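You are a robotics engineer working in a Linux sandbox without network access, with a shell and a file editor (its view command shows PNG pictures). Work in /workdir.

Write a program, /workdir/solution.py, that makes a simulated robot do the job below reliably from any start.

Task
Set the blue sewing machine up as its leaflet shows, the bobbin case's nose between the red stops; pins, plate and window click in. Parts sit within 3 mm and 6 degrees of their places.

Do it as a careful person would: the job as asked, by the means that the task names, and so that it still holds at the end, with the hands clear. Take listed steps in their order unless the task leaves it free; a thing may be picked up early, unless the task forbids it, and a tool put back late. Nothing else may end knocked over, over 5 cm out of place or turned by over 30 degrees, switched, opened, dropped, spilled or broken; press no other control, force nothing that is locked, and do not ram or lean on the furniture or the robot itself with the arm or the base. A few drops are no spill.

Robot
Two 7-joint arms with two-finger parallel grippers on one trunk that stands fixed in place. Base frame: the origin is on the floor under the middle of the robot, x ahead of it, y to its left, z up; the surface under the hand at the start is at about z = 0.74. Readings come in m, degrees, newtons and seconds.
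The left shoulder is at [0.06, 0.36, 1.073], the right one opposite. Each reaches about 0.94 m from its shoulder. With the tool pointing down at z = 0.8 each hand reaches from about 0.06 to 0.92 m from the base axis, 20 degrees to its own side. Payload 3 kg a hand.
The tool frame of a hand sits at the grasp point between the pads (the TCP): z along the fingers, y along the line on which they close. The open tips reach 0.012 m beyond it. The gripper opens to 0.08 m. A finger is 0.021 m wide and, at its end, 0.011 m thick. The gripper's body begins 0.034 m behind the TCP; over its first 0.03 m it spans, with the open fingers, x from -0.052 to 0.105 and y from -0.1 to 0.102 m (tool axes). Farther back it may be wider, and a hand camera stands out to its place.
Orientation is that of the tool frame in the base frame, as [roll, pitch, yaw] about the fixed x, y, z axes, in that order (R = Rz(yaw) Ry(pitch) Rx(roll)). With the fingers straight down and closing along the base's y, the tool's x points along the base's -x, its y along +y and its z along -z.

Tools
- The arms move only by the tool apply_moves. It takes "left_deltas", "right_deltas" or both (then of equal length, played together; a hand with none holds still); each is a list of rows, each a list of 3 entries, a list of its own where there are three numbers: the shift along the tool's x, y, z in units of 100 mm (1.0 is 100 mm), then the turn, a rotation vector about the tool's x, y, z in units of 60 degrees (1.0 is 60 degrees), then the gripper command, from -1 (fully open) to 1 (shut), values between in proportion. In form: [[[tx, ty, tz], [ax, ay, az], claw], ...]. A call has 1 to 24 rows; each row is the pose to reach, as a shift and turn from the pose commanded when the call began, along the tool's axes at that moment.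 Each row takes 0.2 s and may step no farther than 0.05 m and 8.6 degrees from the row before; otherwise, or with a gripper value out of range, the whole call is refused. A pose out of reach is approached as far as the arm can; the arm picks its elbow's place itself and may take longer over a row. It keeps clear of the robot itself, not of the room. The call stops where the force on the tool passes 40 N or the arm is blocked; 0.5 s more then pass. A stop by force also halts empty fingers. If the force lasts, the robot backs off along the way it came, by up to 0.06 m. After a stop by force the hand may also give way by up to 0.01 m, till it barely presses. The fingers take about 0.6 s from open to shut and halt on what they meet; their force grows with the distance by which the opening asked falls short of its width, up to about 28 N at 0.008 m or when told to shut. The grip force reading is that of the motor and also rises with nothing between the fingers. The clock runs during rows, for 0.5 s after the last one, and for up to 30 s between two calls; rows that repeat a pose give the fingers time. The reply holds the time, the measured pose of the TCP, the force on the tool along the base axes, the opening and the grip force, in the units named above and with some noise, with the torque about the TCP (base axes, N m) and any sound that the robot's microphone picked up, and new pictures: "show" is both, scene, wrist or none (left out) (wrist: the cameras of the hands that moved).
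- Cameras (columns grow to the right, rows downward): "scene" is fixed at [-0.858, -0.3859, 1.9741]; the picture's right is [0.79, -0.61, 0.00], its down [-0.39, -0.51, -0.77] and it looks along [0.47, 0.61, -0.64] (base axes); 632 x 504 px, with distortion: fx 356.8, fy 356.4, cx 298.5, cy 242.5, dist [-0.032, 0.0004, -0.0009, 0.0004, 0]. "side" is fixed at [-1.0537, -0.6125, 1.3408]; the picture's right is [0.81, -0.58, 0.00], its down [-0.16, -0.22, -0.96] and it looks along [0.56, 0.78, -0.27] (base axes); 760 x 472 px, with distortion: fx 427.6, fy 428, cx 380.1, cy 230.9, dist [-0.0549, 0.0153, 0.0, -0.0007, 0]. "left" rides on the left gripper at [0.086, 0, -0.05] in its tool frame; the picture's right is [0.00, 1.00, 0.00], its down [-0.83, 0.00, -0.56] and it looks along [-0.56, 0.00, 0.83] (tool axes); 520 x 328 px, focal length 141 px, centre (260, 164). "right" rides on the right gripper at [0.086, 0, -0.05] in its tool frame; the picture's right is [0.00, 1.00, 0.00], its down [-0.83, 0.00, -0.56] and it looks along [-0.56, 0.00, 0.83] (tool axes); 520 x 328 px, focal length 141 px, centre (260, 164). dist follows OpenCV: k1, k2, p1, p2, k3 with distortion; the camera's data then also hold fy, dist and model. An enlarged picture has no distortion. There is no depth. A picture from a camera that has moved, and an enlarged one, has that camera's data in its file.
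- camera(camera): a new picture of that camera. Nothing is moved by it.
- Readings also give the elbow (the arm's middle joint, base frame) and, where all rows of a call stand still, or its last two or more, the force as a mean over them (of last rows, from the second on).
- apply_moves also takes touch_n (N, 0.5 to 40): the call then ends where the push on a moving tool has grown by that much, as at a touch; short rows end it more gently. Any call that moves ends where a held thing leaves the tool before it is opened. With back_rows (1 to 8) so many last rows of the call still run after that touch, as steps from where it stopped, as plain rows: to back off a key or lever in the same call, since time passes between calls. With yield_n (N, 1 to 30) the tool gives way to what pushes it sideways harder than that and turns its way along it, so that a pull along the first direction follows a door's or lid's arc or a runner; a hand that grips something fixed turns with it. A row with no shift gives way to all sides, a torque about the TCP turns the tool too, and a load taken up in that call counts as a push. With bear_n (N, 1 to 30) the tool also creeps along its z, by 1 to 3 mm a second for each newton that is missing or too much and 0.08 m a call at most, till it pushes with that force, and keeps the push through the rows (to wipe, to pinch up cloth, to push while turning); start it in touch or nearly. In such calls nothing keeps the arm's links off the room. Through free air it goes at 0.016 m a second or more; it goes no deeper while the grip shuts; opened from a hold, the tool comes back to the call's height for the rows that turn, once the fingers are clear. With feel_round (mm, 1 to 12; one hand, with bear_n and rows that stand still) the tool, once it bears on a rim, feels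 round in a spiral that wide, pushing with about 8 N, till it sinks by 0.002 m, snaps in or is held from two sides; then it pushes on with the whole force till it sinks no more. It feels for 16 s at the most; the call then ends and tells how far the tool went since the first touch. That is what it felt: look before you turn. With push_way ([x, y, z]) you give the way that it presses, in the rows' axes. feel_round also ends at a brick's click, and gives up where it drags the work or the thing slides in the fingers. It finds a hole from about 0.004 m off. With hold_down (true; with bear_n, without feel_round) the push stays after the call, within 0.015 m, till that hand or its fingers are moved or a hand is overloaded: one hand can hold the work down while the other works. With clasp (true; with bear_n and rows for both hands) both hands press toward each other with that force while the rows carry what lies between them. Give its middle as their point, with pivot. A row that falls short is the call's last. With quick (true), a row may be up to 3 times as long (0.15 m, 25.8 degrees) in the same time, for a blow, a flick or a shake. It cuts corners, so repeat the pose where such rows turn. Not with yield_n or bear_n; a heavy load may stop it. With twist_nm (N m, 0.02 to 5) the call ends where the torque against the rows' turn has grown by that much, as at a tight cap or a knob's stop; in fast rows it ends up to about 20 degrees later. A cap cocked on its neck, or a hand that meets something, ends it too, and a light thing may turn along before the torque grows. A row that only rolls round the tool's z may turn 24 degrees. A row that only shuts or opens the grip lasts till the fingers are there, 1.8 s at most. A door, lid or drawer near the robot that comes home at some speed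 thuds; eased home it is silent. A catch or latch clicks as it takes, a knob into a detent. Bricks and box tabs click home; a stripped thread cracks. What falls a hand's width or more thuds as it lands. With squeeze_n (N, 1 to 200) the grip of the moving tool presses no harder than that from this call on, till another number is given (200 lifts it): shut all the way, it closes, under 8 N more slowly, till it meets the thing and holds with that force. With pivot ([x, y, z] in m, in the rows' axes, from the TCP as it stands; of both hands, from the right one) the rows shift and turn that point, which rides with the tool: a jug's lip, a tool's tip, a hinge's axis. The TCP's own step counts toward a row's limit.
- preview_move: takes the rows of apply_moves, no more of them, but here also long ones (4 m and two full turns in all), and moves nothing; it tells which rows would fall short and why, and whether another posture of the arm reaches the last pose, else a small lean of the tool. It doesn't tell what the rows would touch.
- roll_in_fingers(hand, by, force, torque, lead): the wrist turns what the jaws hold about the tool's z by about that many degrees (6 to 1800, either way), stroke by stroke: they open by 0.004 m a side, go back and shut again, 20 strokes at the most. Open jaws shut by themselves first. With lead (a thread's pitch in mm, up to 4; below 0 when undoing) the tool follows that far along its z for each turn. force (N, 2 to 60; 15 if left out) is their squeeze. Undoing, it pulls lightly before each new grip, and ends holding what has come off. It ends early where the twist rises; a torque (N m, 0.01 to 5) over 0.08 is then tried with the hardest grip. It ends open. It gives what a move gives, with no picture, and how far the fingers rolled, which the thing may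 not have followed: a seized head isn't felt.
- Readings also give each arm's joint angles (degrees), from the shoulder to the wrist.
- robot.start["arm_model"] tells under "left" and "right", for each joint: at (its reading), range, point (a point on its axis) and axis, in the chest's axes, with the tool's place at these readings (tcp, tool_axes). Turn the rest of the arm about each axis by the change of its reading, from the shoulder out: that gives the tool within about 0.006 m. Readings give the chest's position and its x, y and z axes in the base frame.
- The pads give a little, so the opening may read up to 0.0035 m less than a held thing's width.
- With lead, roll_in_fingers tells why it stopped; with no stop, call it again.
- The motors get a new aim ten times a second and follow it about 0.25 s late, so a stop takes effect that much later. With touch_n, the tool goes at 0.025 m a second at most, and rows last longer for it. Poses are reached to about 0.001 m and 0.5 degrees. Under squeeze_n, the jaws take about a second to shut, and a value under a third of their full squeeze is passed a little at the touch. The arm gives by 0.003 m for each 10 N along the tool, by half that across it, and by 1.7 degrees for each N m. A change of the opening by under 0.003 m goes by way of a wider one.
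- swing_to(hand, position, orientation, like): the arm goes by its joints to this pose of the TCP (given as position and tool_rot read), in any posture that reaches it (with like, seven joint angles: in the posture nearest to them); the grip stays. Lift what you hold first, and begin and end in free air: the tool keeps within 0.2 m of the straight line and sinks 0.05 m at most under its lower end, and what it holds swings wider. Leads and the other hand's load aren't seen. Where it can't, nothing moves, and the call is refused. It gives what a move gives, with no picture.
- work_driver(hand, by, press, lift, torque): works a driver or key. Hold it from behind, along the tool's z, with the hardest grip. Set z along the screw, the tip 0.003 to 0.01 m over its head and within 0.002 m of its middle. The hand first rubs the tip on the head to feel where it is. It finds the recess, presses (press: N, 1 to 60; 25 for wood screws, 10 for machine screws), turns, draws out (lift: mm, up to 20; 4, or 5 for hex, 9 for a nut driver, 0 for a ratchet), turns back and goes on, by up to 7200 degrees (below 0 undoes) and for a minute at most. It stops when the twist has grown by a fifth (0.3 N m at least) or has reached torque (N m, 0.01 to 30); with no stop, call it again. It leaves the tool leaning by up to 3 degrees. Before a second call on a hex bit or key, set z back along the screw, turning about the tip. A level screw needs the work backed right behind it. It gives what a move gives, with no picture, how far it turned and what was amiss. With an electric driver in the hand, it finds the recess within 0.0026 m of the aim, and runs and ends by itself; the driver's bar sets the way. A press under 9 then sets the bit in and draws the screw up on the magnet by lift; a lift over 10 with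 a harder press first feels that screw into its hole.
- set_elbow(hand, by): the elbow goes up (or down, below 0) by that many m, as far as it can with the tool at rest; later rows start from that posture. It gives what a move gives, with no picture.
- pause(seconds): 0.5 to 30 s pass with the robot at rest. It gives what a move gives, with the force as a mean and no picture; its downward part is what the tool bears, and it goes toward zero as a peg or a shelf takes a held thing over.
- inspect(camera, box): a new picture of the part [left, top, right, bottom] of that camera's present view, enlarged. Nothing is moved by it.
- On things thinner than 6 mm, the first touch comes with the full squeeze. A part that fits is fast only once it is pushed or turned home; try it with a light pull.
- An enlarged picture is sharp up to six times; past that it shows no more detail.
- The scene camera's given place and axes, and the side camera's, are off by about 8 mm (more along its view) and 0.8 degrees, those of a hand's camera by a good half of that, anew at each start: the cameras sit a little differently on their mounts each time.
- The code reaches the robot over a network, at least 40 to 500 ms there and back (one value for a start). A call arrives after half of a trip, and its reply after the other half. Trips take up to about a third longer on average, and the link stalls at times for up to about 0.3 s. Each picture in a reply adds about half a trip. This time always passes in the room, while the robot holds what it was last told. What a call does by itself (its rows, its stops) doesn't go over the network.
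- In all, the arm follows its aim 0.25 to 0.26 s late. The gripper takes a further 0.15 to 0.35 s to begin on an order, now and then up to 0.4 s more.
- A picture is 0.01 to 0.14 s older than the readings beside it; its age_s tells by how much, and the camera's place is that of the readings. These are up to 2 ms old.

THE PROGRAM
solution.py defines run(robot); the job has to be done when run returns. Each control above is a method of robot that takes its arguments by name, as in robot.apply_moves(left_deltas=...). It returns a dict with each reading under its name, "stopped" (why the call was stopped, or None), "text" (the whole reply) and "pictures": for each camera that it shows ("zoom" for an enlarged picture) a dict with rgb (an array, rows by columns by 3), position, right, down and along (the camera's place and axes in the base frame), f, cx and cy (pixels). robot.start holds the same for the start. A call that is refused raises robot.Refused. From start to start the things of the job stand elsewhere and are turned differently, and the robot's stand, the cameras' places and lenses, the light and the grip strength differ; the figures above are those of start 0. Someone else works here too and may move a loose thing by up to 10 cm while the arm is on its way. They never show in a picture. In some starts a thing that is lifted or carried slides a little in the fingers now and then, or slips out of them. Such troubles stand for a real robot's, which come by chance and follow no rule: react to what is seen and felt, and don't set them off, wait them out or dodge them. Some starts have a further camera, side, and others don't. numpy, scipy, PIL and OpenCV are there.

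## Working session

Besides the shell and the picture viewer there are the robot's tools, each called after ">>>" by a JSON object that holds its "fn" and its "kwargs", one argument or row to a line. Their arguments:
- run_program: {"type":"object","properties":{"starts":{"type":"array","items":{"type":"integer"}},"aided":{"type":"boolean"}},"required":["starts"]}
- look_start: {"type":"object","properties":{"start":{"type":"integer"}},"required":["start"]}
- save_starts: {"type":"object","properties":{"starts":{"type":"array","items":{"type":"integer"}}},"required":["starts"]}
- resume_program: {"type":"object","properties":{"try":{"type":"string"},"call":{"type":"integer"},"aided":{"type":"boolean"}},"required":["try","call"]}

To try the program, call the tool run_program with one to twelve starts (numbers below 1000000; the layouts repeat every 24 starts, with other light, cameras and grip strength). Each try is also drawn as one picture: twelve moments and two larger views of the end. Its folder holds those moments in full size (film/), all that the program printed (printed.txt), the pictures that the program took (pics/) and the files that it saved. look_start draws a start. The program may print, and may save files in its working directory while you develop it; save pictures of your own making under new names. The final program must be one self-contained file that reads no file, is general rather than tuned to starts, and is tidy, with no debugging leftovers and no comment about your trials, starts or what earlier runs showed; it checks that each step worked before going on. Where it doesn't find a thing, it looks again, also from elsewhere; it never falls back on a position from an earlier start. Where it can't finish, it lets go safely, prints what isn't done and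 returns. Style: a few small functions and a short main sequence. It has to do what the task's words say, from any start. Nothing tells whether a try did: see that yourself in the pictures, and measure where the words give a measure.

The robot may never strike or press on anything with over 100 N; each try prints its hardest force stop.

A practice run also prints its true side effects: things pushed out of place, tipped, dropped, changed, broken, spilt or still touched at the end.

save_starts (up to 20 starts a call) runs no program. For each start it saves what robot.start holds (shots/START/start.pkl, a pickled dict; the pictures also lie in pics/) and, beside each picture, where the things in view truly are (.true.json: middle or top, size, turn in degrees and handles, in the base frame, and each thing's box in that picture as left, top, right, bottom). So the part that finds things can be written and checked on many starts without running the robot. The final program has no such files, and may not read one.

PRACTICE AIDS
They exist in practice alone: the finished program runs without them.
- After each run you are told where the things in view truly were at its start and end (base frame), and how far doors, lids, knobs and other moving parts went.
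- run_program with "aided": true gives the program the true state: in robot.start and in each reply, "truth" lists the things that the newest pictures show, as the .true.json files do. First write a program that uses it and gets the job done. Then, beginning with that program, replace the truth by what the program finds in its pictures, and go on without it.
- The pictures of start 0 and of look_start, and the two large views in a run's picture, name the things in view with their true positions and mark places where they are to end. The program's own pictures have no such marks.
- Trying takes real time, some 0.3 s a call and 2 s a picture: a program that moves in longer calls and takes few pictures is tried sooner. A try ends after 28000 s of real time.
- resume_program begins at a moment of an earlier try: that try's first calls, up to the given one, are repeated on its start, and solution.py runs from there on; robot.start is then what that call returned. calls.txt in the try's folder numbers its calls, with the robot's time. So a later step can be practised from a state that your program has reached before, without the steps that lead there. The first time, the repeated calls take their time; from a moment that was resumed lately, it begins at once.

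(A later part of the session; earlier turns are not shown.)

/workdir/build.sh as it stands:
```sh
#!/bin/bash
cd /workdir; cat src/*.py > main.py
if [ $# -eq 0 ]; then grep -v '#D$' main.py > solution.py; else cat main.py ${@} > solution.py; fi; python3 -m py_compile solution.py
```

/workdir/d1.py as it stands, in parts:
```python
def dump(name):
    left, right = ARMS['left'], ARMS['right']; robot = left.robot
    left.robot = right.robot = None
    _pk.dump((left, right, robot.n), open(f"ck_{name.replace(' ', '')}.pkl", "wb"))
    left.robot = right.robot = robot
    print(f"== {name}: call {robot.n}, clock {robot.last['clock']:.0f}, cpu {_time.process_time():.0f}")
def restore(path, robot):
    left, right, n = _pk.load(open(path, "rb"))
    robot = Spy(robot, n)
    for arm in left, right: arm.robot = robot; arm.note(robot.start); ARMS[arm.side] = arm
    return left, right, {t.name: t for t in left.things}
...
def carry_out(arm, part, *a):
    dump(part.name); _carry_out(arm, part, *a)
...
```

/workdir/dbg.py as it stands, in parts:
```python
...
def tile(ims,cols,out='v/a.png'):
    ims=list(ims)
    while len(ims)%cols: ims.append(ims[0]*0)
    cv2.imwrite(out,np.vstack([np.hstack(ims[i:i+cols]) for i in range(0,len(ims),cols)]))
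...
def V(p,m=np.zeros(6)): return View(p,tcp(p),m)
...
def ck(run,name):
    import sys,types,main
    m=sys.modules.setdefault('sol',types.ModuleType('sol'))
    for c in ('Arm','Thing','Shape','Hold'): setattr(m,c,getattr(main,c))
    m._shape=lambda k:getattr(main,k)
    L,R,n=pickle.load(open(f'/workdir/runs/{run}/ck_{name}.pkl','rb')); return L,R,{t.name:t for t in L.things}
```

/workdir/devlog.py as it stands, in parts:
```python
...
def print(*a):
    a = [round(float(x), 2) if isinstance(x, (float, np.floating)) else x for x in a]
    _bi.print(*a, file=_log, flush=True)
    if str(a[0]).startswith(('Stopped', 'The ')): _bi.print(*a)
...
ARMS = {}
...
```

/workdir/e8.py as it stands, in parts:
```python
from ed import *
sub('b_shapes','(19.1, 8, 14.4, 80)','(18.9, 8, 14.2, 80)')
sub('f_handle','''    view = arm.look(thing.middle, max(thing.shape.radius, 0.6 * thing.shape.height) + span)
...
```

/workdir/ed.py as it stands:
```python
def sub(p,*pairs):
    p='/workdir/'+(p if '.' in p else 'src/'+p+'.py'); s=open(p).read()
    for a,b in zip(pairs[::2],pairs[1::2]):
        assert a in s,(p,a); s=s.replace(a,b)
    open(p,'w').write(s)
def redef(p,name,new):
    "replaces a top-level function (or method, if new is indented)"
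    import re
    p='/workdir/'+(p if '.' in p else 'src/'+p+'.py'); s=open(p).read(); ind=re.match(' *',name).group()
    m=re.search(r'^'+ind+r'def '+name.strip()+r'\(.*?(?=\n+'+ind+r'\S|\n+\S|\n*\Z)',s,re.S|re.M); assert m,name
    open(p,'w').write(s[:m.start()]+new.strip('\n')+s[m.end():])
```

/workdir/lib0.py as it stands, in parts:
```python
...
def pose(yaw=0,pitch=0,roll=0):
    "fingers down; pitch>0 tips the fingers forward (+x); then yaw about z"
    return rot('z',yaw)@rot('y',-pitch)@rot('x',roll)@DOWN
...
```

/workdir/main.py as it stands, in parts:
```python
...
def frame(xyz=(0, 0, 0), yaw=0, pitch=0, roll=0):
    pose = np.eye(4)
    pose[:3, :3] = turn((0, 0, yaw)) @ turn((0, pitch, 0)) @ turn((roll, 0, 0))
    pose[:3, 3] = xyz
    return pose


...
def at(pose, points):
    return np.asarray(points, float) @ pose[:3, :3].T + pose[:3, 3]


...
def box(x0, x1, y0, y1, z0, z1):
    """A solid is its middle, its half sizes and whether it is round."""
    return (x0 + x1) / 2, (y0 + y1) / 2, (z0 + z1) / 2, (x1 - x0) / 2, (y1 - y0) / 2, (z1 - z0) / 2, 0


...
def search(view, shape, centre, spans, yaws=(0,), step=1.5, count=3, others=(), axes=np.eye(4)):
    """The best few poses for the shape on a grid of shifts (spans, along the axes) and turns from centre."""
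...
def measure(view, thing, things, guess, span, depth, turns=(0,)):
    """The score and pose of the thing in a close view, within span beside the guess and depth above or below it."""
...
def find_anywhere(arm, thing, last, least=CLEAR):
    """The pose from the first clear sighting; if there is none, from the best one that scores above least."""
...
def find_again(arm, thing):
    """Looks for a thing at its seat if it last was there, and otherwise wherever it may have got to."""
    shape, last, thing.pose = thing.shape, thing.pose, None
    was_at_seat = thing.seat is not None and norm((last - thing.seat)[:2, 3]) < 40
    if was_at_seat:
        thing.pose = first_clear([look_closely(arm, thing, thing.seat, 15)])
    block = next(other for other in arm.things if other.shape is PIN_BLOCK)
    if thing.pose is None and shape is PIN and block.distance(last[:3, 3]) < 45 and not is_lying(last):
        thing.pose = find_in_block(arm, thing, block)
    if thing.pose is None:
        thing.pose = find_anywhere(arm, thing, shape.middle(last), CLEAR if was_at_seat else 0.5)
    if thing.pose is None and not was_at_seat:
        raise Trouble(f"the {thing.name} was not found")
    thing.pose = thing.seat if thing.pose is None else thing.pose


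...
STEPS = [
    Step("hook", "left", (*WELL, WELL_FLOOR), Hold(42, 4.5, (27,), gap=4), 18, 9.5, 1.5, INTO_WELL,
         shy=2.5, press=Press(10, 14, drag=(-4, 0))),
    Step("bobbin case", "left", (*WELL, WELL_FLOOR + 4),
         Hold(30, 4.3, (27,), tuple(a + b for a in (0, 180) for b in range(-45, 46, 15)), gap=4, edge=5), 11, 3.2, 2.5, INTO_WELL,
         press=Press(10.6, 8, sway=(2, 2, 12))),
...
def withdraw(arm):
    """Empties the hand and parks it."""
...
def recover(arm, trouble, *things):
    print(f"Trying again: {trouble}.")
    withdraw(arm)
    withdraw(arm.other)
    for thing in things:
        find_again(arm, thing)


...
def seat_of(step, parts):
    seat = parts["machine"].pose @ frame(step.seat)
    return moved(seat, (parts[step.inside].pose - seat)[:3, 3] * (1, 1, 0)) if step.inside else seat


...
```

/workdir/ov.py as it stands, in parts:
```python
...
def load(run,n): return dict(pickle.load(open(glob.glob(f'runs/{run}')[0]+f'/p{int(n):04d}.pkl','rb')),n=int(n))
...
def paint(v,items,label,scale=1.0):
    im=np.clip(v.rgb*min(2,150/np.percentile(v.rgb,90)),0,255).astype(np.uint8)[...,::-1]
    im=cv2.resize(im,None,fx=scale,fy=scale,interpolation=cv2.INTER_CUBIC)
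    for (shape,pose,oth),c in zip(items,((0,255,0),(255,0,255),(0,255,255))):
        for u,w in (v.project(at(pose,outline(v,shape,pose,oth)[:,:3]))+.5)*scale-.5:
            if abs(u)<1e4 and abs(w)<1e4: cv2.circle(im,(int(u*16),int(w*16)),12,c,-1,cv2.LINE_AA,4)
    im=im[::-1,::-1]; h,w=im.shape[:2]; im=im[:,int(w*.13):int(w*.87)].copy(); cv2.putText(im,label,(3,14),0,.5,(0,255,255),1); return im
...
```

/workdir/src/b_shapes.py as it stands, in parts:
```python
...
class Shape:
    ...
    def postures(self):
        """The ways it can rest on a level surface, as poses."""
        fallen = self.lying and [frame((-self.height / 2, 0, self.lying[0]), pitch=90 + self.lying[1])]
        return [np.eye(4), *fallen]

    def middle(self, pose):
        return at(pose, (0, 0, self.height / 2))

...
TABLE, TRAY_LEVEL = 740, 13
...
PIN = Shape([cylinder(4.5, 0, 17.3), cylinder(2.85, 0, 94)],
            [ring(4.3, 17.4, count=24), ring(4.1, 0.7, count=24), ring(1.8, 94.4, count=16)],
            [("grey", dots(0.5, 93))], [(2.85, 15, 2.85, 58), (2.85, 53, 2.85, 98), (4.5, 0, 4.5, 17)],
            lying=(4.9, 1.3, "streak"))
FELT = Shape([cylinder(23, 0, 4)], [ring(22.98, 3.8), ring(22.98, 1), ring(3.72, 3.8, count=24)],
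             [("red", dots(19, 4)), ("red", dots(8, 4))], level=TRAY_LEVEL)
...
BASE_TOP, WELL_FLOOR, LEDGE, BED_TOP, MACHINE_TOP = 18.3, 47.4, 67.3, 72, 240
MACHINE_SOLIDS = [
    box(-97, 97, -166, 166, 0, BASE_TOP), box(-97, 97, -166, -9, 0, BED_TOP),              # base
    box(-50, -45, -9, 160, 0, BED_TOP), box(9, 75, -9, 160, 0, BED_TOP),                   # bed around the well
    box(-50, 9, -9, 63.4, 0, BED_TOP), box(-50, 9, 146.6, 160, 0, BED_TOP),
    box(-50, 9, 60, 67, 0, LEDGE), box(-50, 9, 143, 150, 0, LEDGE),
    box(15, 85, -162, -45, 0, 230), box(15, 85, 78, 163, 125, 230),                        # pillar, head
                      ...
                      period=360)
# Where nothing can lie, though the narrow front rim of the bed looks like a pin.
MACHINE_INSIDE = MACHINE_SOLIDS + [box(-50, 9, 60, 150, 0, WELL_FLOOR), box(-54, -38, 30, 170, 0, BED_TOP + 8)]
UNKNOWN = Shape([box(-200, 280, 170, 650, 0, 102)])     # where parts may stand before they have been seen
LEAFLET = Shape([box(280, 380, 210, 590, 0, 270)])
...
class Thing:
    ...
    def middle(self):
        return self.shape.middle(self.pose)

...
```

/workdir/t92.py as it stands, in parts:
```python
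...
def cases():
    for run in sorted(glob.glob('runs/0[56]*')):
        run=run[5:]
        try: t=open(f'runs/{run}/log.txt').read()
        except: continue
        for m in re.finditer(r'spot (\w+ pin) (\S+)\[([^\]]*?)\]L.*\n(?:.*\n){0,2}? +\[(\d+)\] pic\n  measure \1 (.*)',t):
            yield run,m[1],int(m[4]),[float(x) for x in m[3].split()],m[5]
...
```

```bash
cd /workdir && cat > t93.py <<'E'
from t92 import *
import pickle
def one2(c):
    run,name,n,xyz,txt=c
    L,R,T=ck(run,'rightpin')
    p=load(run,n); v=V(p,p['mount'])
    for t in L.things: t.pose=p['things'][t.name]
    M=T['machine'].pose; pin=T[name]; pin.pose=None
    ray=v.pose[:3,:3]@np.r_[(v.size/2-v.middle)/v.focal,1]; z=TABLE+xyz[2]; point=v.eye+ray*(z-v.eye[2])/ray[2]
    g=search(v,PIN,frame((*point[:2],z-4.9))@PIN.postures[1],(20,20,0),range(0,360,3),1.5,1)
    if not g: return
    s,q=measure(v,pin,L.things,g[0],10,14,(0,180))
    if q is not None: return run,name,n,s,q
if __name__=='__main__':
    with Pool(2) as P: r=[x for x in P.map(one2,list(cases())) if x]
    pickle.dump(r,open('t93.pkl','wb'))
E
python3 t93.py; cat > t94.py <<'E'
from ov import *
r=pickle.load(open('t93.pkl','rb')); ims=[]; seen=set()
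for run,name,n,s,q in r:
    L,R,T=ck(run,'rightpin'); m=at(inv(T['machine'].pose),PIN.middle(q)); key=(run,tuple((m/30).round()))
    if key in seen or s<.45: continue
    seen.add(key); p=load(run,n); v=V(p,p['mount'])
    ims.append(cv2.resize(paint(v,[(PIN,q,())],f'{run[:3]}_{run[9:]}:{n} {s:.2f}'),(300,255)))
print(len(ims)); tile(ims,6)
E
python3 t94.py
```

```text
29
```

View /workdir/v/a.png

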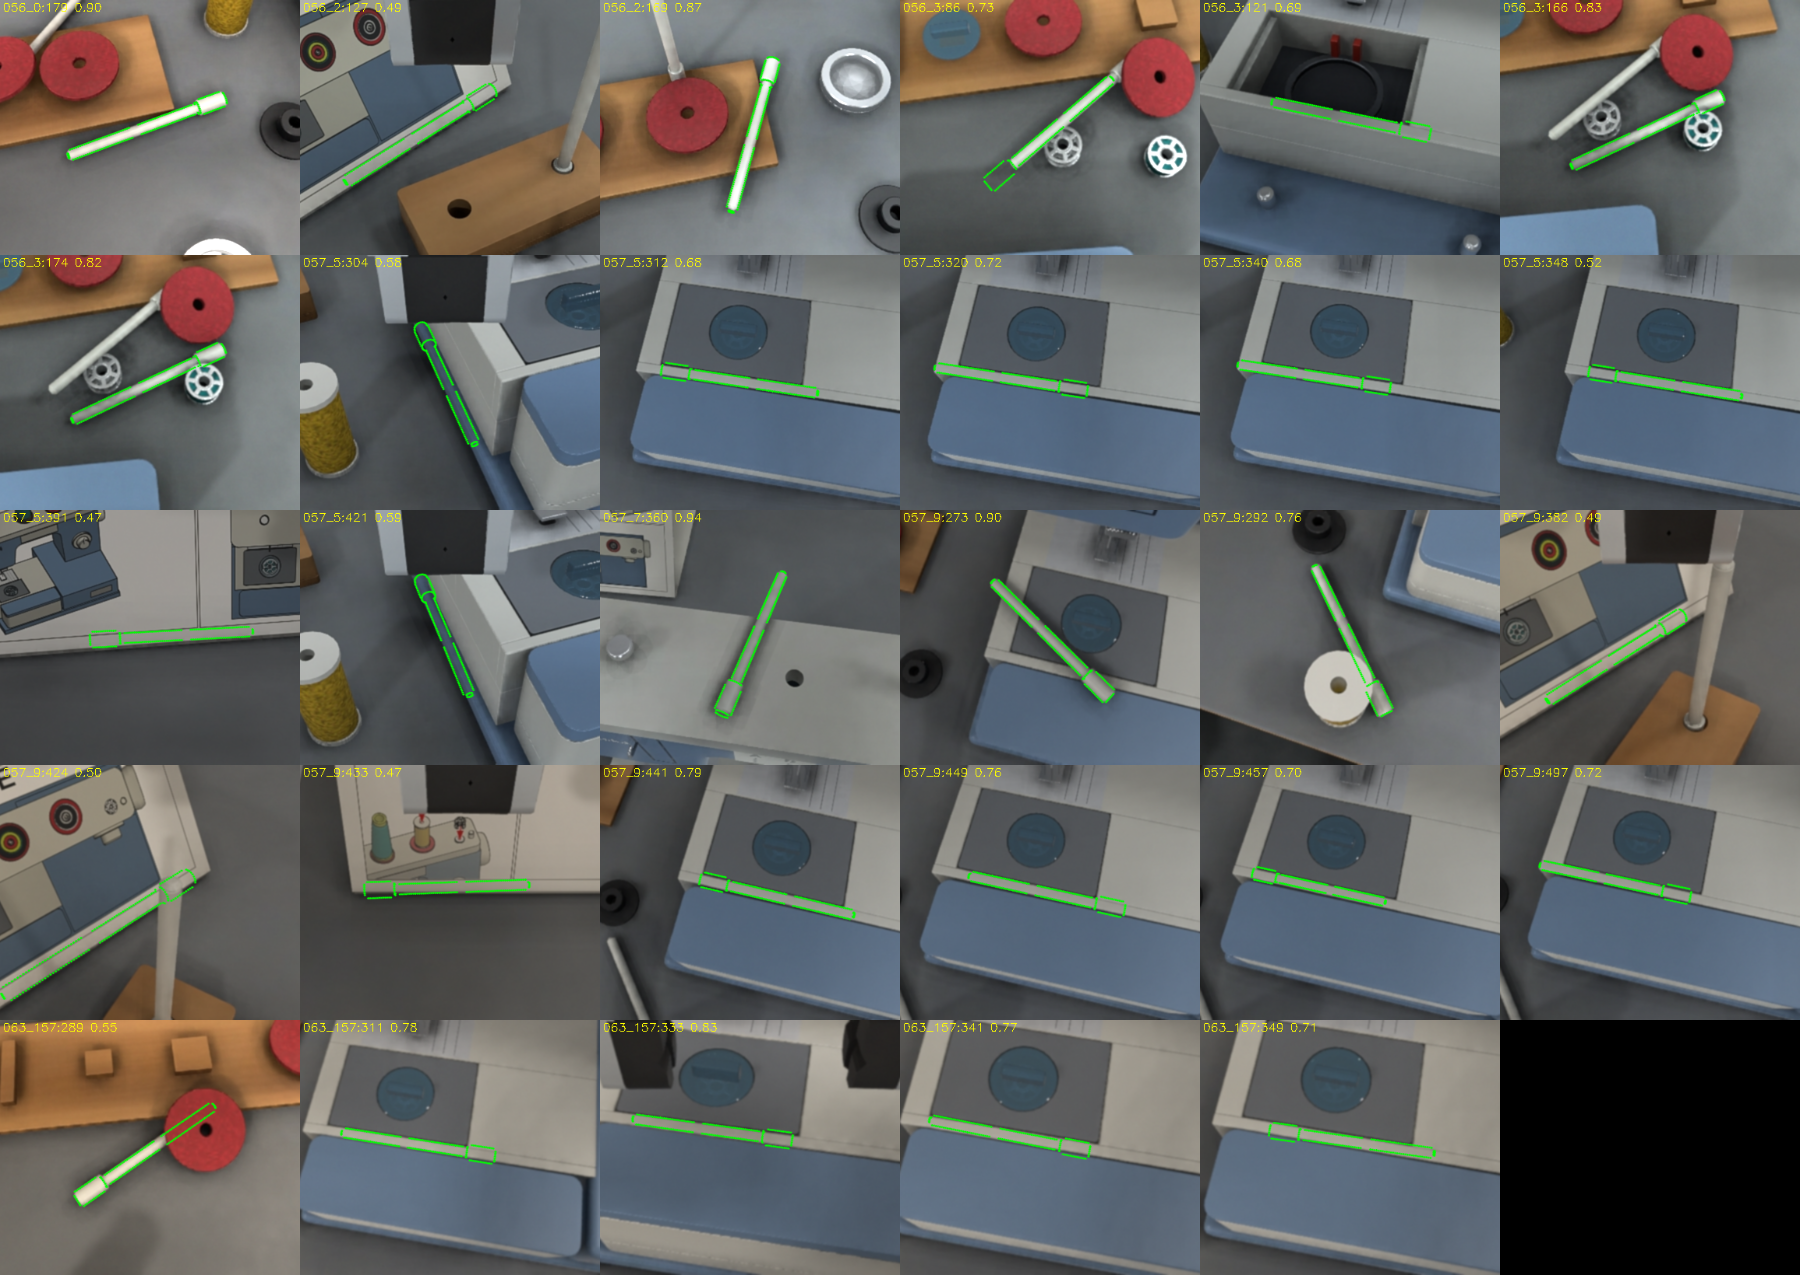

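```bash
cd /workdir && python3 - <<'E'
from ed import *
sub('b_shapes','''# Where nothing can lie, though the narrow front rim of the bed looks like a pin.
MACHINE_INSIDE = MACHINE_SOLIDS + [box(-50, 9, 60, 150, 0, WELL_FLOOR), box(-54, -38, 30, 170, 0, BED_TOP + 8)]
''','''# The machine with its narrow ledges, which look like fallen pins.
MACHINE_EDGES = MACHINE_SOLIDS + [box(-54, 100, 30, 168, 0, WELL_FLOOR), box(-54, -38, 30, 170, 0, BED_TOP + 8)]
''')
sub('e_find','MACHINE_INSIDE','MACHINE_EDGES',
'''    if thing.pose is None:
        thing.pose = find_anywhere(''','''    if thing.pose is None:
        for felt in (other for other in arm.things if shape is PIN and other.shape is FELT):
            find_again(arm, felt)       # A falling pin is apt to tip a felt over itself.
        thing.pose = find_anywhere(''')
E
cat > r157.py <<'E'
def run(robot):
    left, right, T = restore("/workdir/runs/063_start157/ck_rightpin.pkl", robot)
    pin = T['right pin']; pin.pose = frame((*left.pose[:2, 3], 850)); left.held = None
    try:
        recover(right, 'slip', pin)
        for step in STEPS[6:10]:
            carry_out(ARMS[step.side], T[step.name], step, seat_of(step, T))
    except Trouble as trouble: print('Stopped:', trouble)
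    withdraw(left); withdraw(right); dump('end')
E
./build.sh devlog.py d1.py r157.py; sed -n 270,277p runs/063_start157/calls.txt | cut -c1-150; cat sm.sh dr.sh
```

```text
270 443.5 s apply_moves
271 444.7 s apply_moves
272 445.1 s preview_move
273 448.7 s apply_moves
274 450.3 s apply_moves
275 450.5 s preview_move
276 453.9 s apply_moves
277 456.5 s swing_to
#!/bin/bash
# sm.sh run : one line per step
python3 - "$@" <<'P'
import sys,re,glob
for d in sorted(glob.glob(f'/workdir/runs/{sys.argv[1]}*'),key=lambda d:int(d.split('start')[1])):
    print('--',d.split('/')[-1])
    t=open(d+'/log.txt').read()
    for part in re.split(r'^== ',t,flags=re.M)[1:]:
        L=part.split('\n'); name=L[0].split(':')[0]; call=re.search(r'call (\d+), clock (\d+)',L[0]); o=f'{name[-9:]:9s} {call[1]:>3s} '
        for l in L[1:]:
            n=[round(float(x),1) for x in re.findall(r'-?\d+\.?\d*',l)]
            if l.startswith('  measure'): o+=f'm{np3(n)} ' if 0 else f'm({n[0]:g},{n[1]:g},{n[2]:g};{n[3]:g};{l.split()[-1]}) '
            elif l.startswith('  held'): o+=f'h({n[1]:g}>{n[2]:g};{n[4]:g},{n[5]:g},{n[6]:g}) '
            elif l.startswith('  lowered'): o+=f'L({n[0]:g},{n[1]:g},{n[2]:g}) '
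            elif l.startswith('  pressed'): o+=f'P({n[2]:g}) '
            elif l.startswith('  put down'): o+='PUT '
            elif l.startswith(('Trying','Stopped')): o+='!!'+l.split(': ',1)[1][:60]+' '
            elif l.startswith('spot'): o+='s'+' '.join(l.split()[-4:])+' '
            if 'heard' in l: o+=l.split('heard: ')[1].split(' /')[0].upper()+' '
            if 'N' in l and 'passed' in l: o+='FORCE '
        print(o)
P
#!/bin/bash
for d in runs/$1*; do echo "-- $d"; grep -E "^(DROP|FOUND|Stopped|Trying|Traceback|  drag|  put down|== )" $d/log.txt | grep -v slipped | sed -E 's/^== (.*): call.*/\n[\1]/; s/Trying again: /!/; s/\.0//g; s/np.float64//g; s/FOUND [a-z ]+/F/; s/ the (left |right |wound |bare |bobbin |spool )?[a-z]+\.$//; s/  put down.*/PUT/; s/  drag (.)[a-z]+ (\[[^]]*\]).*/DRAG\1\2/; s/^DROP [a-z ]+/DROP/; s/, \(\[[-0-9]+, [-0-9]+, (2[0-9][0-9]|53)\], 0\)//g; s/, /,/g; s/ +/ /g; s/neither hand can get at/noget/; s/TRUE /T/' | awk '/^$/{printf "\n"; next} {printf "%s ", $0}' | grep -E "DROP|!" | cut -c1-${W:-900}; done
```

>>> {"fn": "resume_program", "kwargs": {
  "try": "063_start157",
  "call": 273
}}

```text
start 157: the program ran to its end; ended at 858 s after 206 calls; force stops 0; side effects: none; picture: runs/064_start157/film.png
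truly, at the start (base frame, m): rotary hook middle [0.59, -0.017, 0.746], turned -153.0 degrees; bobbin case middle [0.557, 0.095, 0.746], turned 12.0 degrees; wound bobbin middle [0.614, 0.2, 0.746], turned -70.0 degrees; bare bobbin middle [0.582, 0.289, 0.746], turned -177.0 degrees; flat-bed attachment middle [0.803, 0.251, 0.766], turned -88.0 degrees; spool felt middle [0.691, 0.08, 0.755], turned -96.0 degrees; spool felt middle [0.684, 0.011, 0.755], turned -96.0 degrees; sewing cone middle [0.516, 0.221, 0.788], turned -39.0 degrees; thread spool middle [0.526, -0.025, 0.768], turned -88.0 degrees; spool holder middle [0.498, 0.132, 0.746], turned -63.0 degrees; hook plate middle [0.704, 0.215, 0.755], turned -96.0 degrees; bobbin window middle [0.696, 0.135, 0.758], turned -96.0 degrees; spool pin middle [0.8, 0.047, 0.793], turned -86.0 degrees; spool pin middle [0.804, -0.008, 0.793], turned -86.0 degrees; blue sewing machine stitch dial middle [0.665, -0.362, 0.875], turned to 0.0 degrees (shut 0.0, open 240.0); blue sewing machine handwheel middle [0.708, -0.424, 0.925], turned to 0.0 degrees (shut 0.0, open 360.0)
truly, at the end (base frame, m): rotary hook middle [0.64, -0.145, 0.793], turned -42.0 degrees; bobbin case middle [0.646, -0.145, 0.797], turned -90.0 degrees; wound bobbin middle [0.64, -0.145, 0.805], turned 66.0 degrees; bare bobbin middle [0.582, 0.289, 0.746], turned -177.0 degrees; flat-bed attachment middle [0.51, -0.171, 0.761], turned -81.0 degrees; spool felt middle [0.71, -0.23, 0.982], turned -125.0 degrees; spool felt middle [0.71, -0.311, 0.982], turned -39.0 degrees; sewing cone middle [0.516, 0.221, 0.788], turned -39.0 degrees; thread spool middle [0.526, -0.025, 0.768], turned -88.0 degrees; spool holder middle [0.498,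 0.132, 0.746], turned -63.0 degrees; hook plate middle [0.704, 0.215, 0.755], turned -96.0 degrees; bobbin window middle [0.696, 0.135, 0.758], turned -96.0 degrees; spool pin middle [0.709, -0.31, 1.01], turned 144.0 degrees; spool pin middle [0.71, -0.23, 1.01], turned 135.0 degrees; blue sewing machine handwheel middle [0.708, -0.424, 0.925], turned to -0.0 degrees (shut 0.0, open 360.0); blue sewing machine stitch dial middle [0.665, -0.362, 0.875], turned to 0.0 degrees (shut 0.0, open 240.0)
truly, parts that move: blue sewing machine stitch dial turns from 0 (shut) to 240 (open) degrees: 0 at the start, 0 to 0 on the way, 0 at the end; blue sewing machine handwheel turns from 0 (shut) to 360 (open) degrees: 0 at the start, 0 to 0 on the way, -0 at the end
```

```bash
cd /workdir && grep -v -E "^ +\[[0-9]+\] (stopped in row [0-9]+ \([a-z]+ hand\): touch)$" runs/064_start157/log.txt | awk '/^ +\[[0-9]+\] pic$/{printf "%s", $1; next} {print}' | cut -c1-150 | head -70
```

```text
Trying again: slip.
   [263] stopped in row 3 (left hand): the held thing left the tool
  swing left 1 [-113.8, 22.5, 114.6, 116.9, -21.2, 74.0, 8.8]
[270]spot left felt 0.90[ 32. 330.  20.] 0.90[ 33. 330.  15.]
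[273]  measure left felt [ 1.65  0.4  -5.3 ] 0.0 0.86
[276]spot right felt 0.86[ 26. 260.  15.] 0.86[ 25. 261.  20.]
[279]  measure right felt [0.34 0.36 0.  ] 0.0 0.91
[282]spot right pin 0.88[-36. 442.   4.]L 0.68[-38. 425.   4.]L 0.58[-33. 458.   4.]L
[285]  measure right pin [ 0.2  -0.42  0.  ] -0.0 0.92
== right pin: call 285, clock 494, cpu 5
Trying again: neither hand can get at the right pin.
[290]spot left felt 0.88[ 32. 330.  20.] 0.88[ 33. 330.  15.]
[293]  measure left felt [ 1.76  0.15 -5.3 ] 0.0 0.85
[296]spot right felt 0.88[ 25. 261.  20.] 0.88[ 26. 260.  15.]
[299]  measure right felt [ 1.72 -0.06 -5.3 ] 0.0 0.86
[302]spot right pin 0.88[-36. 442.   4.]L 0.66[-39. 425.   4.]L 0.58[-34. 451.   4.]L
[305]  measure right pin [ 0.71 -0.16  0.  ] -0.0 0.93
  drag right [ 12.5  -21.65   0.  ] (15, 10, (0, 0, 0)) 10.03 11.13
[318]spot left felt 0.90[ 33. 330.  15.] 0.90[ 32. 331.  20.]
[321]  measure left felt [-0.19  0.06  0.  ] 0.0 0.9
[324]spot right felt 0.86[ 26. 261.  15.] 0.86[ 25. 261.  20.]
[327]  measure right felt [ 0.48 -0.18  0.  ] 0.0 0.91
[330]spot right pin 0.91[-27. 430.   4.]L 0.64[-30. 414.   4.]L 0.63[-25. 447.   4.]L
[333]  measure right pin [0.21 0.06 0.  ] -0.0 0.92
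  right way (0, 90, (3, 0, -18)) 3.3 (0, 90, (3, 0, -18)) 10.6
[338]  measure right pin [-0.39 -0.28  0.  ] 0.0 0.92
  width 4.6
[349]  held 4.6 agree 0.48 0.48 shift 0 [0. 0. 0.] [ 0. -0.  0.]
  put down [-0.37  0.85 -0.7 ]
  right way (180, -75, (2.7, 0, 0)) 7.9 (90, -75, (2.7, 0, 0)) 10.8
[357]  measure right pin [0.31 0.96 0.  ] -0.0 0.9
  width 4.6
[367]  held 4.6 agree 0.08 0.08 shift 0 [0. 0. 0.] [ 0. -0. -0.]
  lowered [-0.25  0.16  5.18]
   [375] the right tool went since the first touch: [0.0003, 0.0003, -0.0041] / heard: snap / stopped in row 3 (right hand): it sank and bears again, 
  lowered [-0.05  0.66  0.08]
== left pin: call 378, clock 671, cpu 90
  left way (285, 40, (0, 0, 0)) 12.0 (285, 40, (0, 0, 0)) 12.0
[383]  measure left pin [-0.27  0.55  0.  ] 0.0 0.87
  width 4.6
[392]  held 4.6 agree 0.46 0.46 shift 0 [0. 0. 0.] [ 0.  0. -0.]
  width 4.9
  swing left 1 [-56.6, -12.0, 45.3, 117.4, 9.0, 71.4, -14.8]
[407]  held 4.9 agree 0.59 0.59 shift 0 [0. 0. 0.] [-0. -0. -0.]
  lowered [ 0.23 -1.23 17.67]
   [414] the right tool went since the first touch: [-0.0001, 0.0003, -0.0053] / heard: snap / stopped in row 3 (right hand): it sank and bears again,
  lowered [ 1.03 -0.43  1.27]
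== left felt: call 418, clock 747, cpu 92
  right way (45, 0, (0, 0, 0)) 7.3 (0, 0, (0, 0, 0)) 12.0
[422]  measure left felt [-0.03 -0.13  0.  ] -0.0 0.93
  width 43.8
[430]  held 44.5 agree 0.79 0.79 shift 0 [0. 0. 0.] [0. 0. 0.]
  lowered [ 0.34 -1.23 34.4 ]
  lowered [ 0.04 -0.43 34.6 ]
[441]  measure left felt [ 0.24 -0.56  0.  ] -0.0 0.89
== right felt: call 441, clock 790, cpu 97
  right way (300, 0, (0, 0, 0)) 7.3 (30, 0, (0, 0, 0)) 12.0
[444]  measure right felt [-0.84  0.5   0.  ] 0.0 0.94
  width 44.5
[454]  held 44.5 agree 0.65 0.77 shift 0 [ 1.03  0.21 -0.41] [ 1.06 -1.85 -0.01]
  lowered [ 0.13 -0.11 74.13]
   [459] the right tool went since the first touch: [0.0012, -0.0022, -0.0002]
  lowered [ 1.63 -1.81 31.13]
  lowered [-1.67  0.59 31.13]
[465]  measure right felt [-0.15 -0.94  0.  ] -0.0 0.94
  swing right 1 [53.0, -15.2, -55.6, 117.3, -13.4, 71.9, 2.4]
== end: call 468, clock 858, cpu 101
```

```bash
cd /workdir && ./build.sh devlog.py d1.py && rm -rf src_064 && cp -r src src_064
```

```text
(no output)
```

>>> {"fn": "run_program", "kwargs": {
  "starts": [168,171,173,175,176,177]
}}

```text
start 168: the program ran to its end; ended at 973 s after 521 calls; force stops 0; side effects: none; picture: runs/065_start168/film.png
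truly, at the start (base frame, m): rotary hook middle [0.564, 0.068, 0.746], turned -2.0 degrees; bobbin case middle [0.568, 0.171, 0.746], turned 163.0 degrees; wound bobbin middle [0.561, 0.228, 0.746], turned -105.0 degrees; bare bobbin middle [0.564, 0.324, 0.746], turned -115.0 degrees; flat-bed attachment middle [0.812, 0.263, 0.766], turned 92.0 degrees; spool felt middle [0.69, 0.18, 0.755], turned -90.0 degrees; spool felt middle [0.69, 0.11, 0.755], turned -90.0 degrees; sewing cone middle [0.804, 0.398, 0.788], turned 13.0 degrees; thread spool middle [0.712, 0.015, 0.768], turned 77.0 degrees; spool holder middle [0.63, 0.004, 0.746], turned -112.0 degrees; hook plate middle [0.69, 0.315, 0.755], turned -90.0 degrees; bobbin window middle [0.69, 0.235, 0.758], turned -90.0 degrees; spool pin middle [0.837, 0.102, 0.793], turned -86.0 degrees; spool pin middle [0.84, 0.047, 0.793], turned -86.0 degrees; blue sewing machine stitch dial middle [0.665, -0.312, 0.875], turned to 0.0 degrees (shut 0.0, open 240.0); blue sewing machine handwheel middle [0.708, -0.374, 0.925], turned to 0.0 degrees (shut 0.0, open 360.0)
truly, at the end (base frame, m): rotary hook middle [0.639, -0.096, 0.793], turned 0.0 degrees; bobbin case middle [0.644, -0.097, 0.797], turned -88.0 degrees; wound bobbin middle [0.639, -0.097, 0.8], turned -135.0 degrees; bare bobbin middle [0.697, -0.328, 0.989], turned -68.0 degrees; flat-bed attachment middle [0.585, -0.124, 0.786], turned 90.0 degrees; spool felt middle [0.71, -0.26, 0.982], turned -135.0 degrees; spool felt middle [0.71, -0.18, 0.982], turned 120.0 degrees; sewing cone middle [0.71, -0.18, 1.032], turned 29.0 degrees; thread spool middle [0.71, -0.26, 1.012], turned 91.0 degrees; spool holder middle [0.709, -0.26, 1.046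], turned 81.0 degrees; hook plate middle [0.64, -0.095, 0.81], turned -90.0 degrees; bobbin window middle [0.64, -0.095, 0.815], turned -91.0 degrees; spool pin middle [0.71, -0.26, 1.009], turned 62.0 degrees; spool pin middle [0.71, -0.18, 1.009], turned 135.0 degrees; blue sewing machine handwheel middle [0.708, -0.374, 0.925], turned to -0.0 degrees (shut 0.0, open 360.0); blue sewing machine stitch dial middle [0.665, -0.312, 0.875], turned to 0.0 degrees (shut 0.0, open 240.0)
truly, parts that move: blue sewing machine stitch dial turns from 0 (shut) to 240 (open) degrees: 0 at the start, 0 to 0 on the way, 0 at the end; blue sewing machine handwheel turns from 0 (shut) to 360 (open) degrees: 0 at the start, 0 to 0 on the way, -0 at the end

start 171: the program ran to its end; ended at 1067 s after 528 calls; force stops 0; side effects: none; picture: runs/065_start171/film.png
truly, at the start (base frame, m): rotary hook middle [0.519, 0.085, 0.746], turned -6.0 degrees; bobbin case middle [0.577, 0.064, 0.746], turned -169.0 degrees; wound bobbin middle [0.596, 0.196, 0.746], turned -100.0 degrees; bare bobbin middle [0.607, 0.25, 0.746], turned -116.0 degrees; flat-bed attachment middle [0.535, 0.307, 0.766], turned 88.0 degrees; spool felt middle [0.682, 0.254, 0.755], turned -87.0 degrees; spool felt middle [0.685, 0.184, 0.755], turned -87.0 degrees; sewing cone middle [0.827, 0.391, 0.788], turned 163.0 degrees; thread spool middle [0.678, 0.07, 0.768], turned 73.0 degrees; spool holder middle [0.822, 0.199, 0.746], turned -157.0 degrees; hook plate middle [0.675, 0.389, 0.755], turned -87.0 degrees; bobbin window middle [0.679, 0.309, 0.758], turned -87.0 degrees; spool pin middle [0.785, 0.129, 0.793], turned -62.0 degrees; spool pin middle [0.811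, 0.081, 0.793], turned -62.0 degrees; blue sewing machine handwheel middle [0.708, -0.324, 0.925], turned to 0.0 degrees (shut 0.0, open 360.0); blue sewing machine stitch dial middle [0.665, -0.262, 0.875], turned to 0.0 degrees (shut 0.0, open 240.0)
truly, at the end (base frame, m): rotary hook middle [0.64, -0.045, 0.793], turned -16.0 degrees; bobbin case middle [0.645, -0.045, 0.797], turned -87.0 degrees; wound bobbin middle [0.639, -0.046, 0.8], turned 111.0 degrees; bare bobbin middle [0.697, -0.278, 0.989], turned -41.0 degrees; flat-bed attachment middle [0.585, -0.075, 0.786], turned 90.0 degrees; spool felt middle [0.709, -0.13, 0.982], turned -147.0 degrees; spool felt middle [0.709, -0.21, 0.982], turned -103.0 degrees; sewing cone middle [0.709, -0.131, 1.032], turned 178.0 degrees; thread spool middle [0.71, -0.211, 1.012], turned 117.0 degrees; spool holder middle [0.709, -0.211, 1.046], turned -68.0 degrees; hook plate middle [0.64, -0.045, 0.81], turned -90.0 degrees; bobbin window middle [0.64, -0.045, 0.815], turned 90.0 degrees; spool pin middle [0.71, -0.21, 1.009], turned -180.0 degrees; spool pin middle [0.71, -0.13, 1.009], turned -180.0 degrees; blue sewing machine handwheel middle [0.708, -0.324, 0.925], turned to -0.0 degrees (shut 0.0, open 360.0); blue sewing machine stitch dial middle [0.665, -0.262, 0.875], turned to 0.0 degrees (shut 0.0, open 240.0)
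truly, parts that move: blue sewing machine handwheel turns from 0 (shut) to 360 (open) degrees: 0 at the start, 0 to 0 on the way, -0 at the end; blue sewing machine stitch dial turns from 0 (shut) to 240 (open) degrees: 0 at the start, 0 to 0 on the way, 0 at the end

start 173: the program ran to its end; ended at 1193 s after 662 calls; force stops 0; side effects: none; picture: runs/065_start173/film.png
truly, at the start (base frame, m): rotary hook middle [0.632, -0.016, 0.746], turned 17.0 degrees; bobbin case middle [0.61, 0.12, 0.746], turned -162.0 degrees; wound bobbin middle [0.589, 0.199, 0.746], turned -102.0 degrees; bare bobbin middle [0.646, 0.26, 0.746], turned -23.0 degrees; flat-bed attachment middle [0.859, 0.255, 0.766], turned 102.0 degrees; spool felt middle [0.734, 0.174, 0.755], turned -94.0 degrees; spool felt middle [0.729, 0.104, 0.755], turned -94.0 degrees; sewing cone middle [0.59, 0.255, 0.788], turned 138.0 degrees; thread spool middle [0.699, -0.013, 0.768], turned 175.0 degrees; spool holder middle [0.561, -0.132, 0.746], turned 45.0 degrees; hook plate middle [0.744, 0.308, 0.755], turned -94.0 degrees; bobbin window middle [0.738, 0.229, 0.758], turned -94.0 degrees; spool pin middle [0.836, 0.052, 0.793], turned -85.0 degrees; spool pin middle [0.841, -0.002, 0.793], turned -85.0 degrees; small parts board middle [0.737, 0.219, 0.746], turned -94.0 degrees; blue sewing machine stitch dial middle [0.715, -0.362, 0.875], turned to 0.0 degrees (shut 0.0, open 240.0)
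truly, at the end (base frame, m): rotary hook middle [0.689, -0.145, 0.793], turned 78.0 degrees; bobbin case middle [0.694, -0.145, 0.797], turned -87.0 degrees; wound bobbin middle [0.69, -0.145, 0.8], turned -158.0 degrees; bare bobbin middle [0.747, -0.378, 0.989], turned 22.0 degrees; flat-bed attachment middle [0.635, -0.174, 0.786], turned -90.0 degrees; spool felt middle [0.76, -0.23, 0.983], turned -35.0 degrees; spool felt middle [0.76, -0.31, 0.982], turned 20.0 degrees; sewing cone middle [0.76, -0.23, 1.032], turned 79.0 degrees; thread spool middle [0.759, -0.31, 1.012], turned -125.0 degrees; spool holder middle [0.759, -0.31, 1.046], turned 161.0 degrees; hook plate middle [0.69, -0.145, 0.81], turned -90.0 degrees; bobbin window middle [0.69, -0.145, 0.815], turned -91.0 degrees; spool pin middle [0.76, -0.31, 1.01], turned 65.0 degrees; spool pin middle [0.76, -0.23, 1.01], turned 160.0 degrees; blue sewing machine handwheel middle [0.758, -0.424, 0.925], turned to 0.0 degrees (shut 0.0, open 360.0); blue sewing machine stitch dial middle [0.715, -0.362, 0.875], turned to 0.0 degrees (shut 0.0, open 240.0)
truly, parts that move: blue sewing machine stitch dial turns from 0 (shut) to 240 (open) degrees: 0 at the start, 0 to 0 on the way, 0 at the end; blue sewing machine handwheel turns from 0 (shut) to 360 (open) degrees: 0 at the start, 0 to 0 on the way, 0 at the end

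start 175: the program ran to its end; ended at 1327 s after 653 calls; force stops 0; side effects: none; picture: runs/065_start175/film.png
truly, at the start (base frame, m): rotary hook middle [0.619, 0.075, 0.746], turned -106.0 degrees; bobbin case middle [0.58, 0.174, 0.746], turned -53.0 degrees; wound bobbin middle [0.658, 0.214, 0.746], turned -91.0 degrees; bare bobbin middle [0.647, 0.332, 0.746], turned -119.0 degrees; flat-bed attachment middle [0.843, 0.316, 0.766], turned 101.0 degrees; spool felt middle [0.732, 0.185, 0.755], turned -95.0 degrees; spool felt middle [0.726, 0.116, 0.755], turned -95.0 degrees; sewing cone middle [0.569, 0.238, 0.788], turned 171.0 degrees; thread spool middle [0.758, 0.005, 0.768], turned 24.0 degrees; spool holder middle [0.619, 0.001, 0.746], turned -89.0 degrees; hook plate middle [0.744, 0.32, 0.755], turned -95.0 degrees; bobbin window middle [0.737, 0.24, 0.758], turned -95.0 degrees; spool pin middle [0.851, 0.166, 0.793], turned -113.0 degrees; spool pin middle [0.829, 0.115, 0.793], turned -113.0 degrees; blue sewing machine stitch dial middle [0.715, -0.312, 0.875], turned to 0.0 degrees (shut 0.0, open 240.0); blue sewing machine handwheel middle [0.758, -0.374, 0.925], turned to 0.0 degrees (shut 0.0, open 360.0)
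truly, at the end (base frame, m): rotary hook middle [0.69, -0.095, 0.793], turned -105.0 degrees; bobbin case middle [0.695, -0.094, 0.797], turned -91.0 degrees; wound bobbin middle [0.689, -0.095, 0.8], turned 90.0 degrees; bare bobbin middle [0.747, -0.328, 0.989], turned -68.0 degrees; flat-bed attachment middle [0.635, -0.125, 0.786], turned -90.0 degrees; spool felt middle [0.76, -0.18, 0.983], turned -34.0 degrees; spool felt middle [0.76, -0.26, 0.982], turned 145.0 degrees; sewing cone middle [0.761, -0.179, 1.032], turned 126.0 degrees; thread spool middle [0.76, -0.26, 1.012], turned -171.0 degrees; spool holder middle [0.76, -0.261, 1.046], turned 106.0 degrees; hook plate middle [0.69, -0.095, 0.81], turned -90.0 degrees; bobbin window middle [0.69, -0.095, 0.815], turned -90.0 degrees; spool pin middle [0.76, -0.18, 1.01], turned 105.0 degrees; spool pin middle [0.76, -0.26, 1.009], turned 75.0 degrees; blue sewing machine handwheel middle [0.758, -0.374, 0.925], turned to -0.0 degrees (shut 0.0, open 360.0); blue sewing machine stitch dial middle [0.715, -0.312, 0.875], turned to 0.0 degrees (shut 0.0, open 240.0)
truly, parts that move: blue sewing machine stitch dial turns from 0 (shut) to 240 (open) degrees: 0 at the start, 0 to 0 on the way, 0 at the end; blue sewing machine handwheel turns from 0 (shut) to 360 (open) degrees: 0 at the start, 0 to 0 on the way, -0 at the end

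start 176: the program ran to its end; ended at 1023 s after 550 calls; force stops 0; side effects: none; picture: runs/065_start176/film.png
truly, at the start (base frame, m): rotary hook middle [0.573, 0.082, 0.746], turned -89.0 degrees; bobbin case middle [0.636, 0.161, 0.746], turned -41.0 degrees; wound bobbin middle [0.581, 0.16, 0.746], turned -74.0 degrees; bare bobbin middle [0.634, 0.288, 0.746], turned -54.0 degrees; flat-bed attachment middle [0.814, 0.394, 0.766], turned 84.0 degrees; spool felt middle [0.712, 0.23, 0.755], turned -90.0 degrees; spool felt middle [0.712, 0.16, 0.755], turned -90.0 degrees; sewing cone middle [0.533, 0.275, 0.788], turned 151.0 degrees; thread spool middle [0.634, 0.101, 0.768], turned 110.0 degrees; spool holder middle [0.517, -0.007, 0.746], turned -5.0 degrees; hook plate middle [0.713, 0.365, 0.755], turned -90.0 degrees; bobbin window middle [0.713, 0.285, 0.758], turned -90.0 degrees; spool pin middle [0.815, 0.204, 0.793], turned -99.0 degrees; spool pin middle [0.806, 0.15, 0.793], turned -99.0 degrees; blue sewing machine stitch dial middle [0.665, -0.262, 0.875], turned to 0.0 degrees (shut 0.0, open 240.0); blue sewing machine handwheel middle [0.708, -0.324, 0.925], turned to 0.0 degrees (shut 0.0, open 360.0)
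truly, at the end (base frame, m): rotary hook middle [0.641, -0.046, 0.793], turned -89.0 degrees; bobbin case middle [0.646, -0.045, 0.797], turned -88.0 degrees; wound bobbin middle [0.641, -0.045, 0.8], turned -18.0 degrees; bare bobbin middle [0.697, -0.278, 0.989], turned 41.0 degrees; flat-bed attachment middle [0.585, -0.076, 0.786], turned 90.0 degrees; spool felt middle [0.71, -0.13, 0.982], turned -75.0 degrees; spool felt middle [0.709, -0.21, 0.982], turned -45.0 degrees; sewing cone middle [0.708, -0.132, 1.032], turned 90.0 degrees; thread spool middle [0.71, -0.211, 1.012], turned 157.0 degrees; spool holder middle [0.709, -0.21, 1.046], turned 56.0 degrees; hook plate middle [0.64, -0.045, 0.81], turned -90.0 degrees; bobbin window middle [0.64, -0.045, 0.815], turned 91.0 degrees; spool pin middle [0.71, -0.21, 1.01], turned 135.0 degrees; spool pin middle [0.71, -0.13, 1.009], turned 151.0 degrees; blue sewing machine handwheel middle [0.708, -0.324, 0.925], turned to -0.0 degrees (shut 0.0, open 360.0); blue sewing machine stitch dial middle [0.665, -0.262, 0.875], turned to 0.0 degrees (shut 0.0, open 240.0)
truly, parts that move: blue sewing machine stitch dial turns from 0 (shut) to 240 (open) degrees: 0 at the start, 0 to 0 on the way, 0 at the end; blue sewing machine handwheel turns from 0 (shut) to 360 (open) degrees: 0 at the start, 0 to 0 on the way, -0 at the end

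start 177: the program ran to its end; ended at 1042 s after 488 calls; force stops 0; side effects: none; picture: runs/065_start177/film.png
truly, at the start (base frame, m): rotary hook middle [0.567, 0.079, 0.746], turned 98.0 degrees; bobbin case middle [0.563, 0.139, 0.746], turned -74.0 degrees; wound bobbin middle [0.564, 0.216, 0.746], turned -118.0 degrees; bare bobbin middle [0.54, 0.259, 0.746], turned 64.0 degrees; flat-bed attachment middle [0.8, 0.276, 0.766], turned 64.0 degrees; spool felt middle [0.687, 0.153, 0.755], turned -91.0 degrees; spool felt middle [0.686, 0.083, 0.755], turned -91.0 degrees; sewing cone middle [0.631, 0.413, 0.788], turned -14.0 degrees; thread spool middle [0.502, -0.03, 0.768], turned 7.0 degrees; spool holder middle [0.595, 0.015, 0.746], turned 150.0 degrees; hook plate middle [0.689, 0.288, 0.755], turned -91.0 degrees; bobbin window middle [0.688, 0.208, 0.758], turned -91.0 degrees; spool pin middle [0.809, 0.136, 0.793], turned -71.0 degrees; spool pin middle [0.828, 0.084, 0.793], turned -71.0 degrees; blue sewing machine stitch dial middle [0.665, -0.312, 0.875], turned to 0.0 degrees (shut 0.0, open 240.0); blue sewing machine middle [0.658, -0.2, 0.869], turned -90.0 degrees
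truly, at the end (base frame, m): rotary hook middle [0.64, -0.094, 0.793], turned -130.0 degrees; bobbin case middle [0.646, -0.094, 0.797], turned -92.0 degrees; wound bobbin middle [0.64, -0.094, 0.8], turned -22.0 degrees; bare bobbin middle [0.697, -0.328, 0.989], turned 157.0 degrees; flat-bed attachment middle [0.585, -0.125, 0.786], turned 90.0 degrees; spool felt middle [0.71, -0.181, 0.982], turned 45.0 degrees; spool felt middle [0.71, -0.26, 0.982], turned -61.0 degrees; sewing cone middle [0.71, -0.18, 1.032], turned 93.0 degrees; thread spool middle [0.71, -0.26, 1.012], turned 97.0 degrees; spool holder middle [0.711, -0.26, 1.046], turned -11.0 degrees; hook plate middle [0.64, -0.095, 0.81], turned -90.0 degrees; bobbin window middle [0.64, -0.095, 0.815], turned -90.0 degrees; spool pin middle [0.71, -0.26, 1.01], turned 59.0 degrees; spool pin middle [0.71, -0.18, 1.009], turned 75.0 degrees; blue sewing machine handwheel middle [0.708, -0.374, 0.925], turned to -0.0 degrees (shut 0.0, open 360.0); blue sewing machine stitch dial middle [0.665, -0.312, 0.875], turned to 0.0 degrees (shut 0.0, open 240.0)
truly, parts that move: blue sewing machine stitch dial turns from 0 (shut) to 240 (open) degrees: 0 at the start, 0 to 0 on the way, 0 at the end; blue sewing machine handwheel turns from 0 (shut) to 360 (open) degrees: 0 at the start, 0 to 0 on the way, -0 at the end
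```

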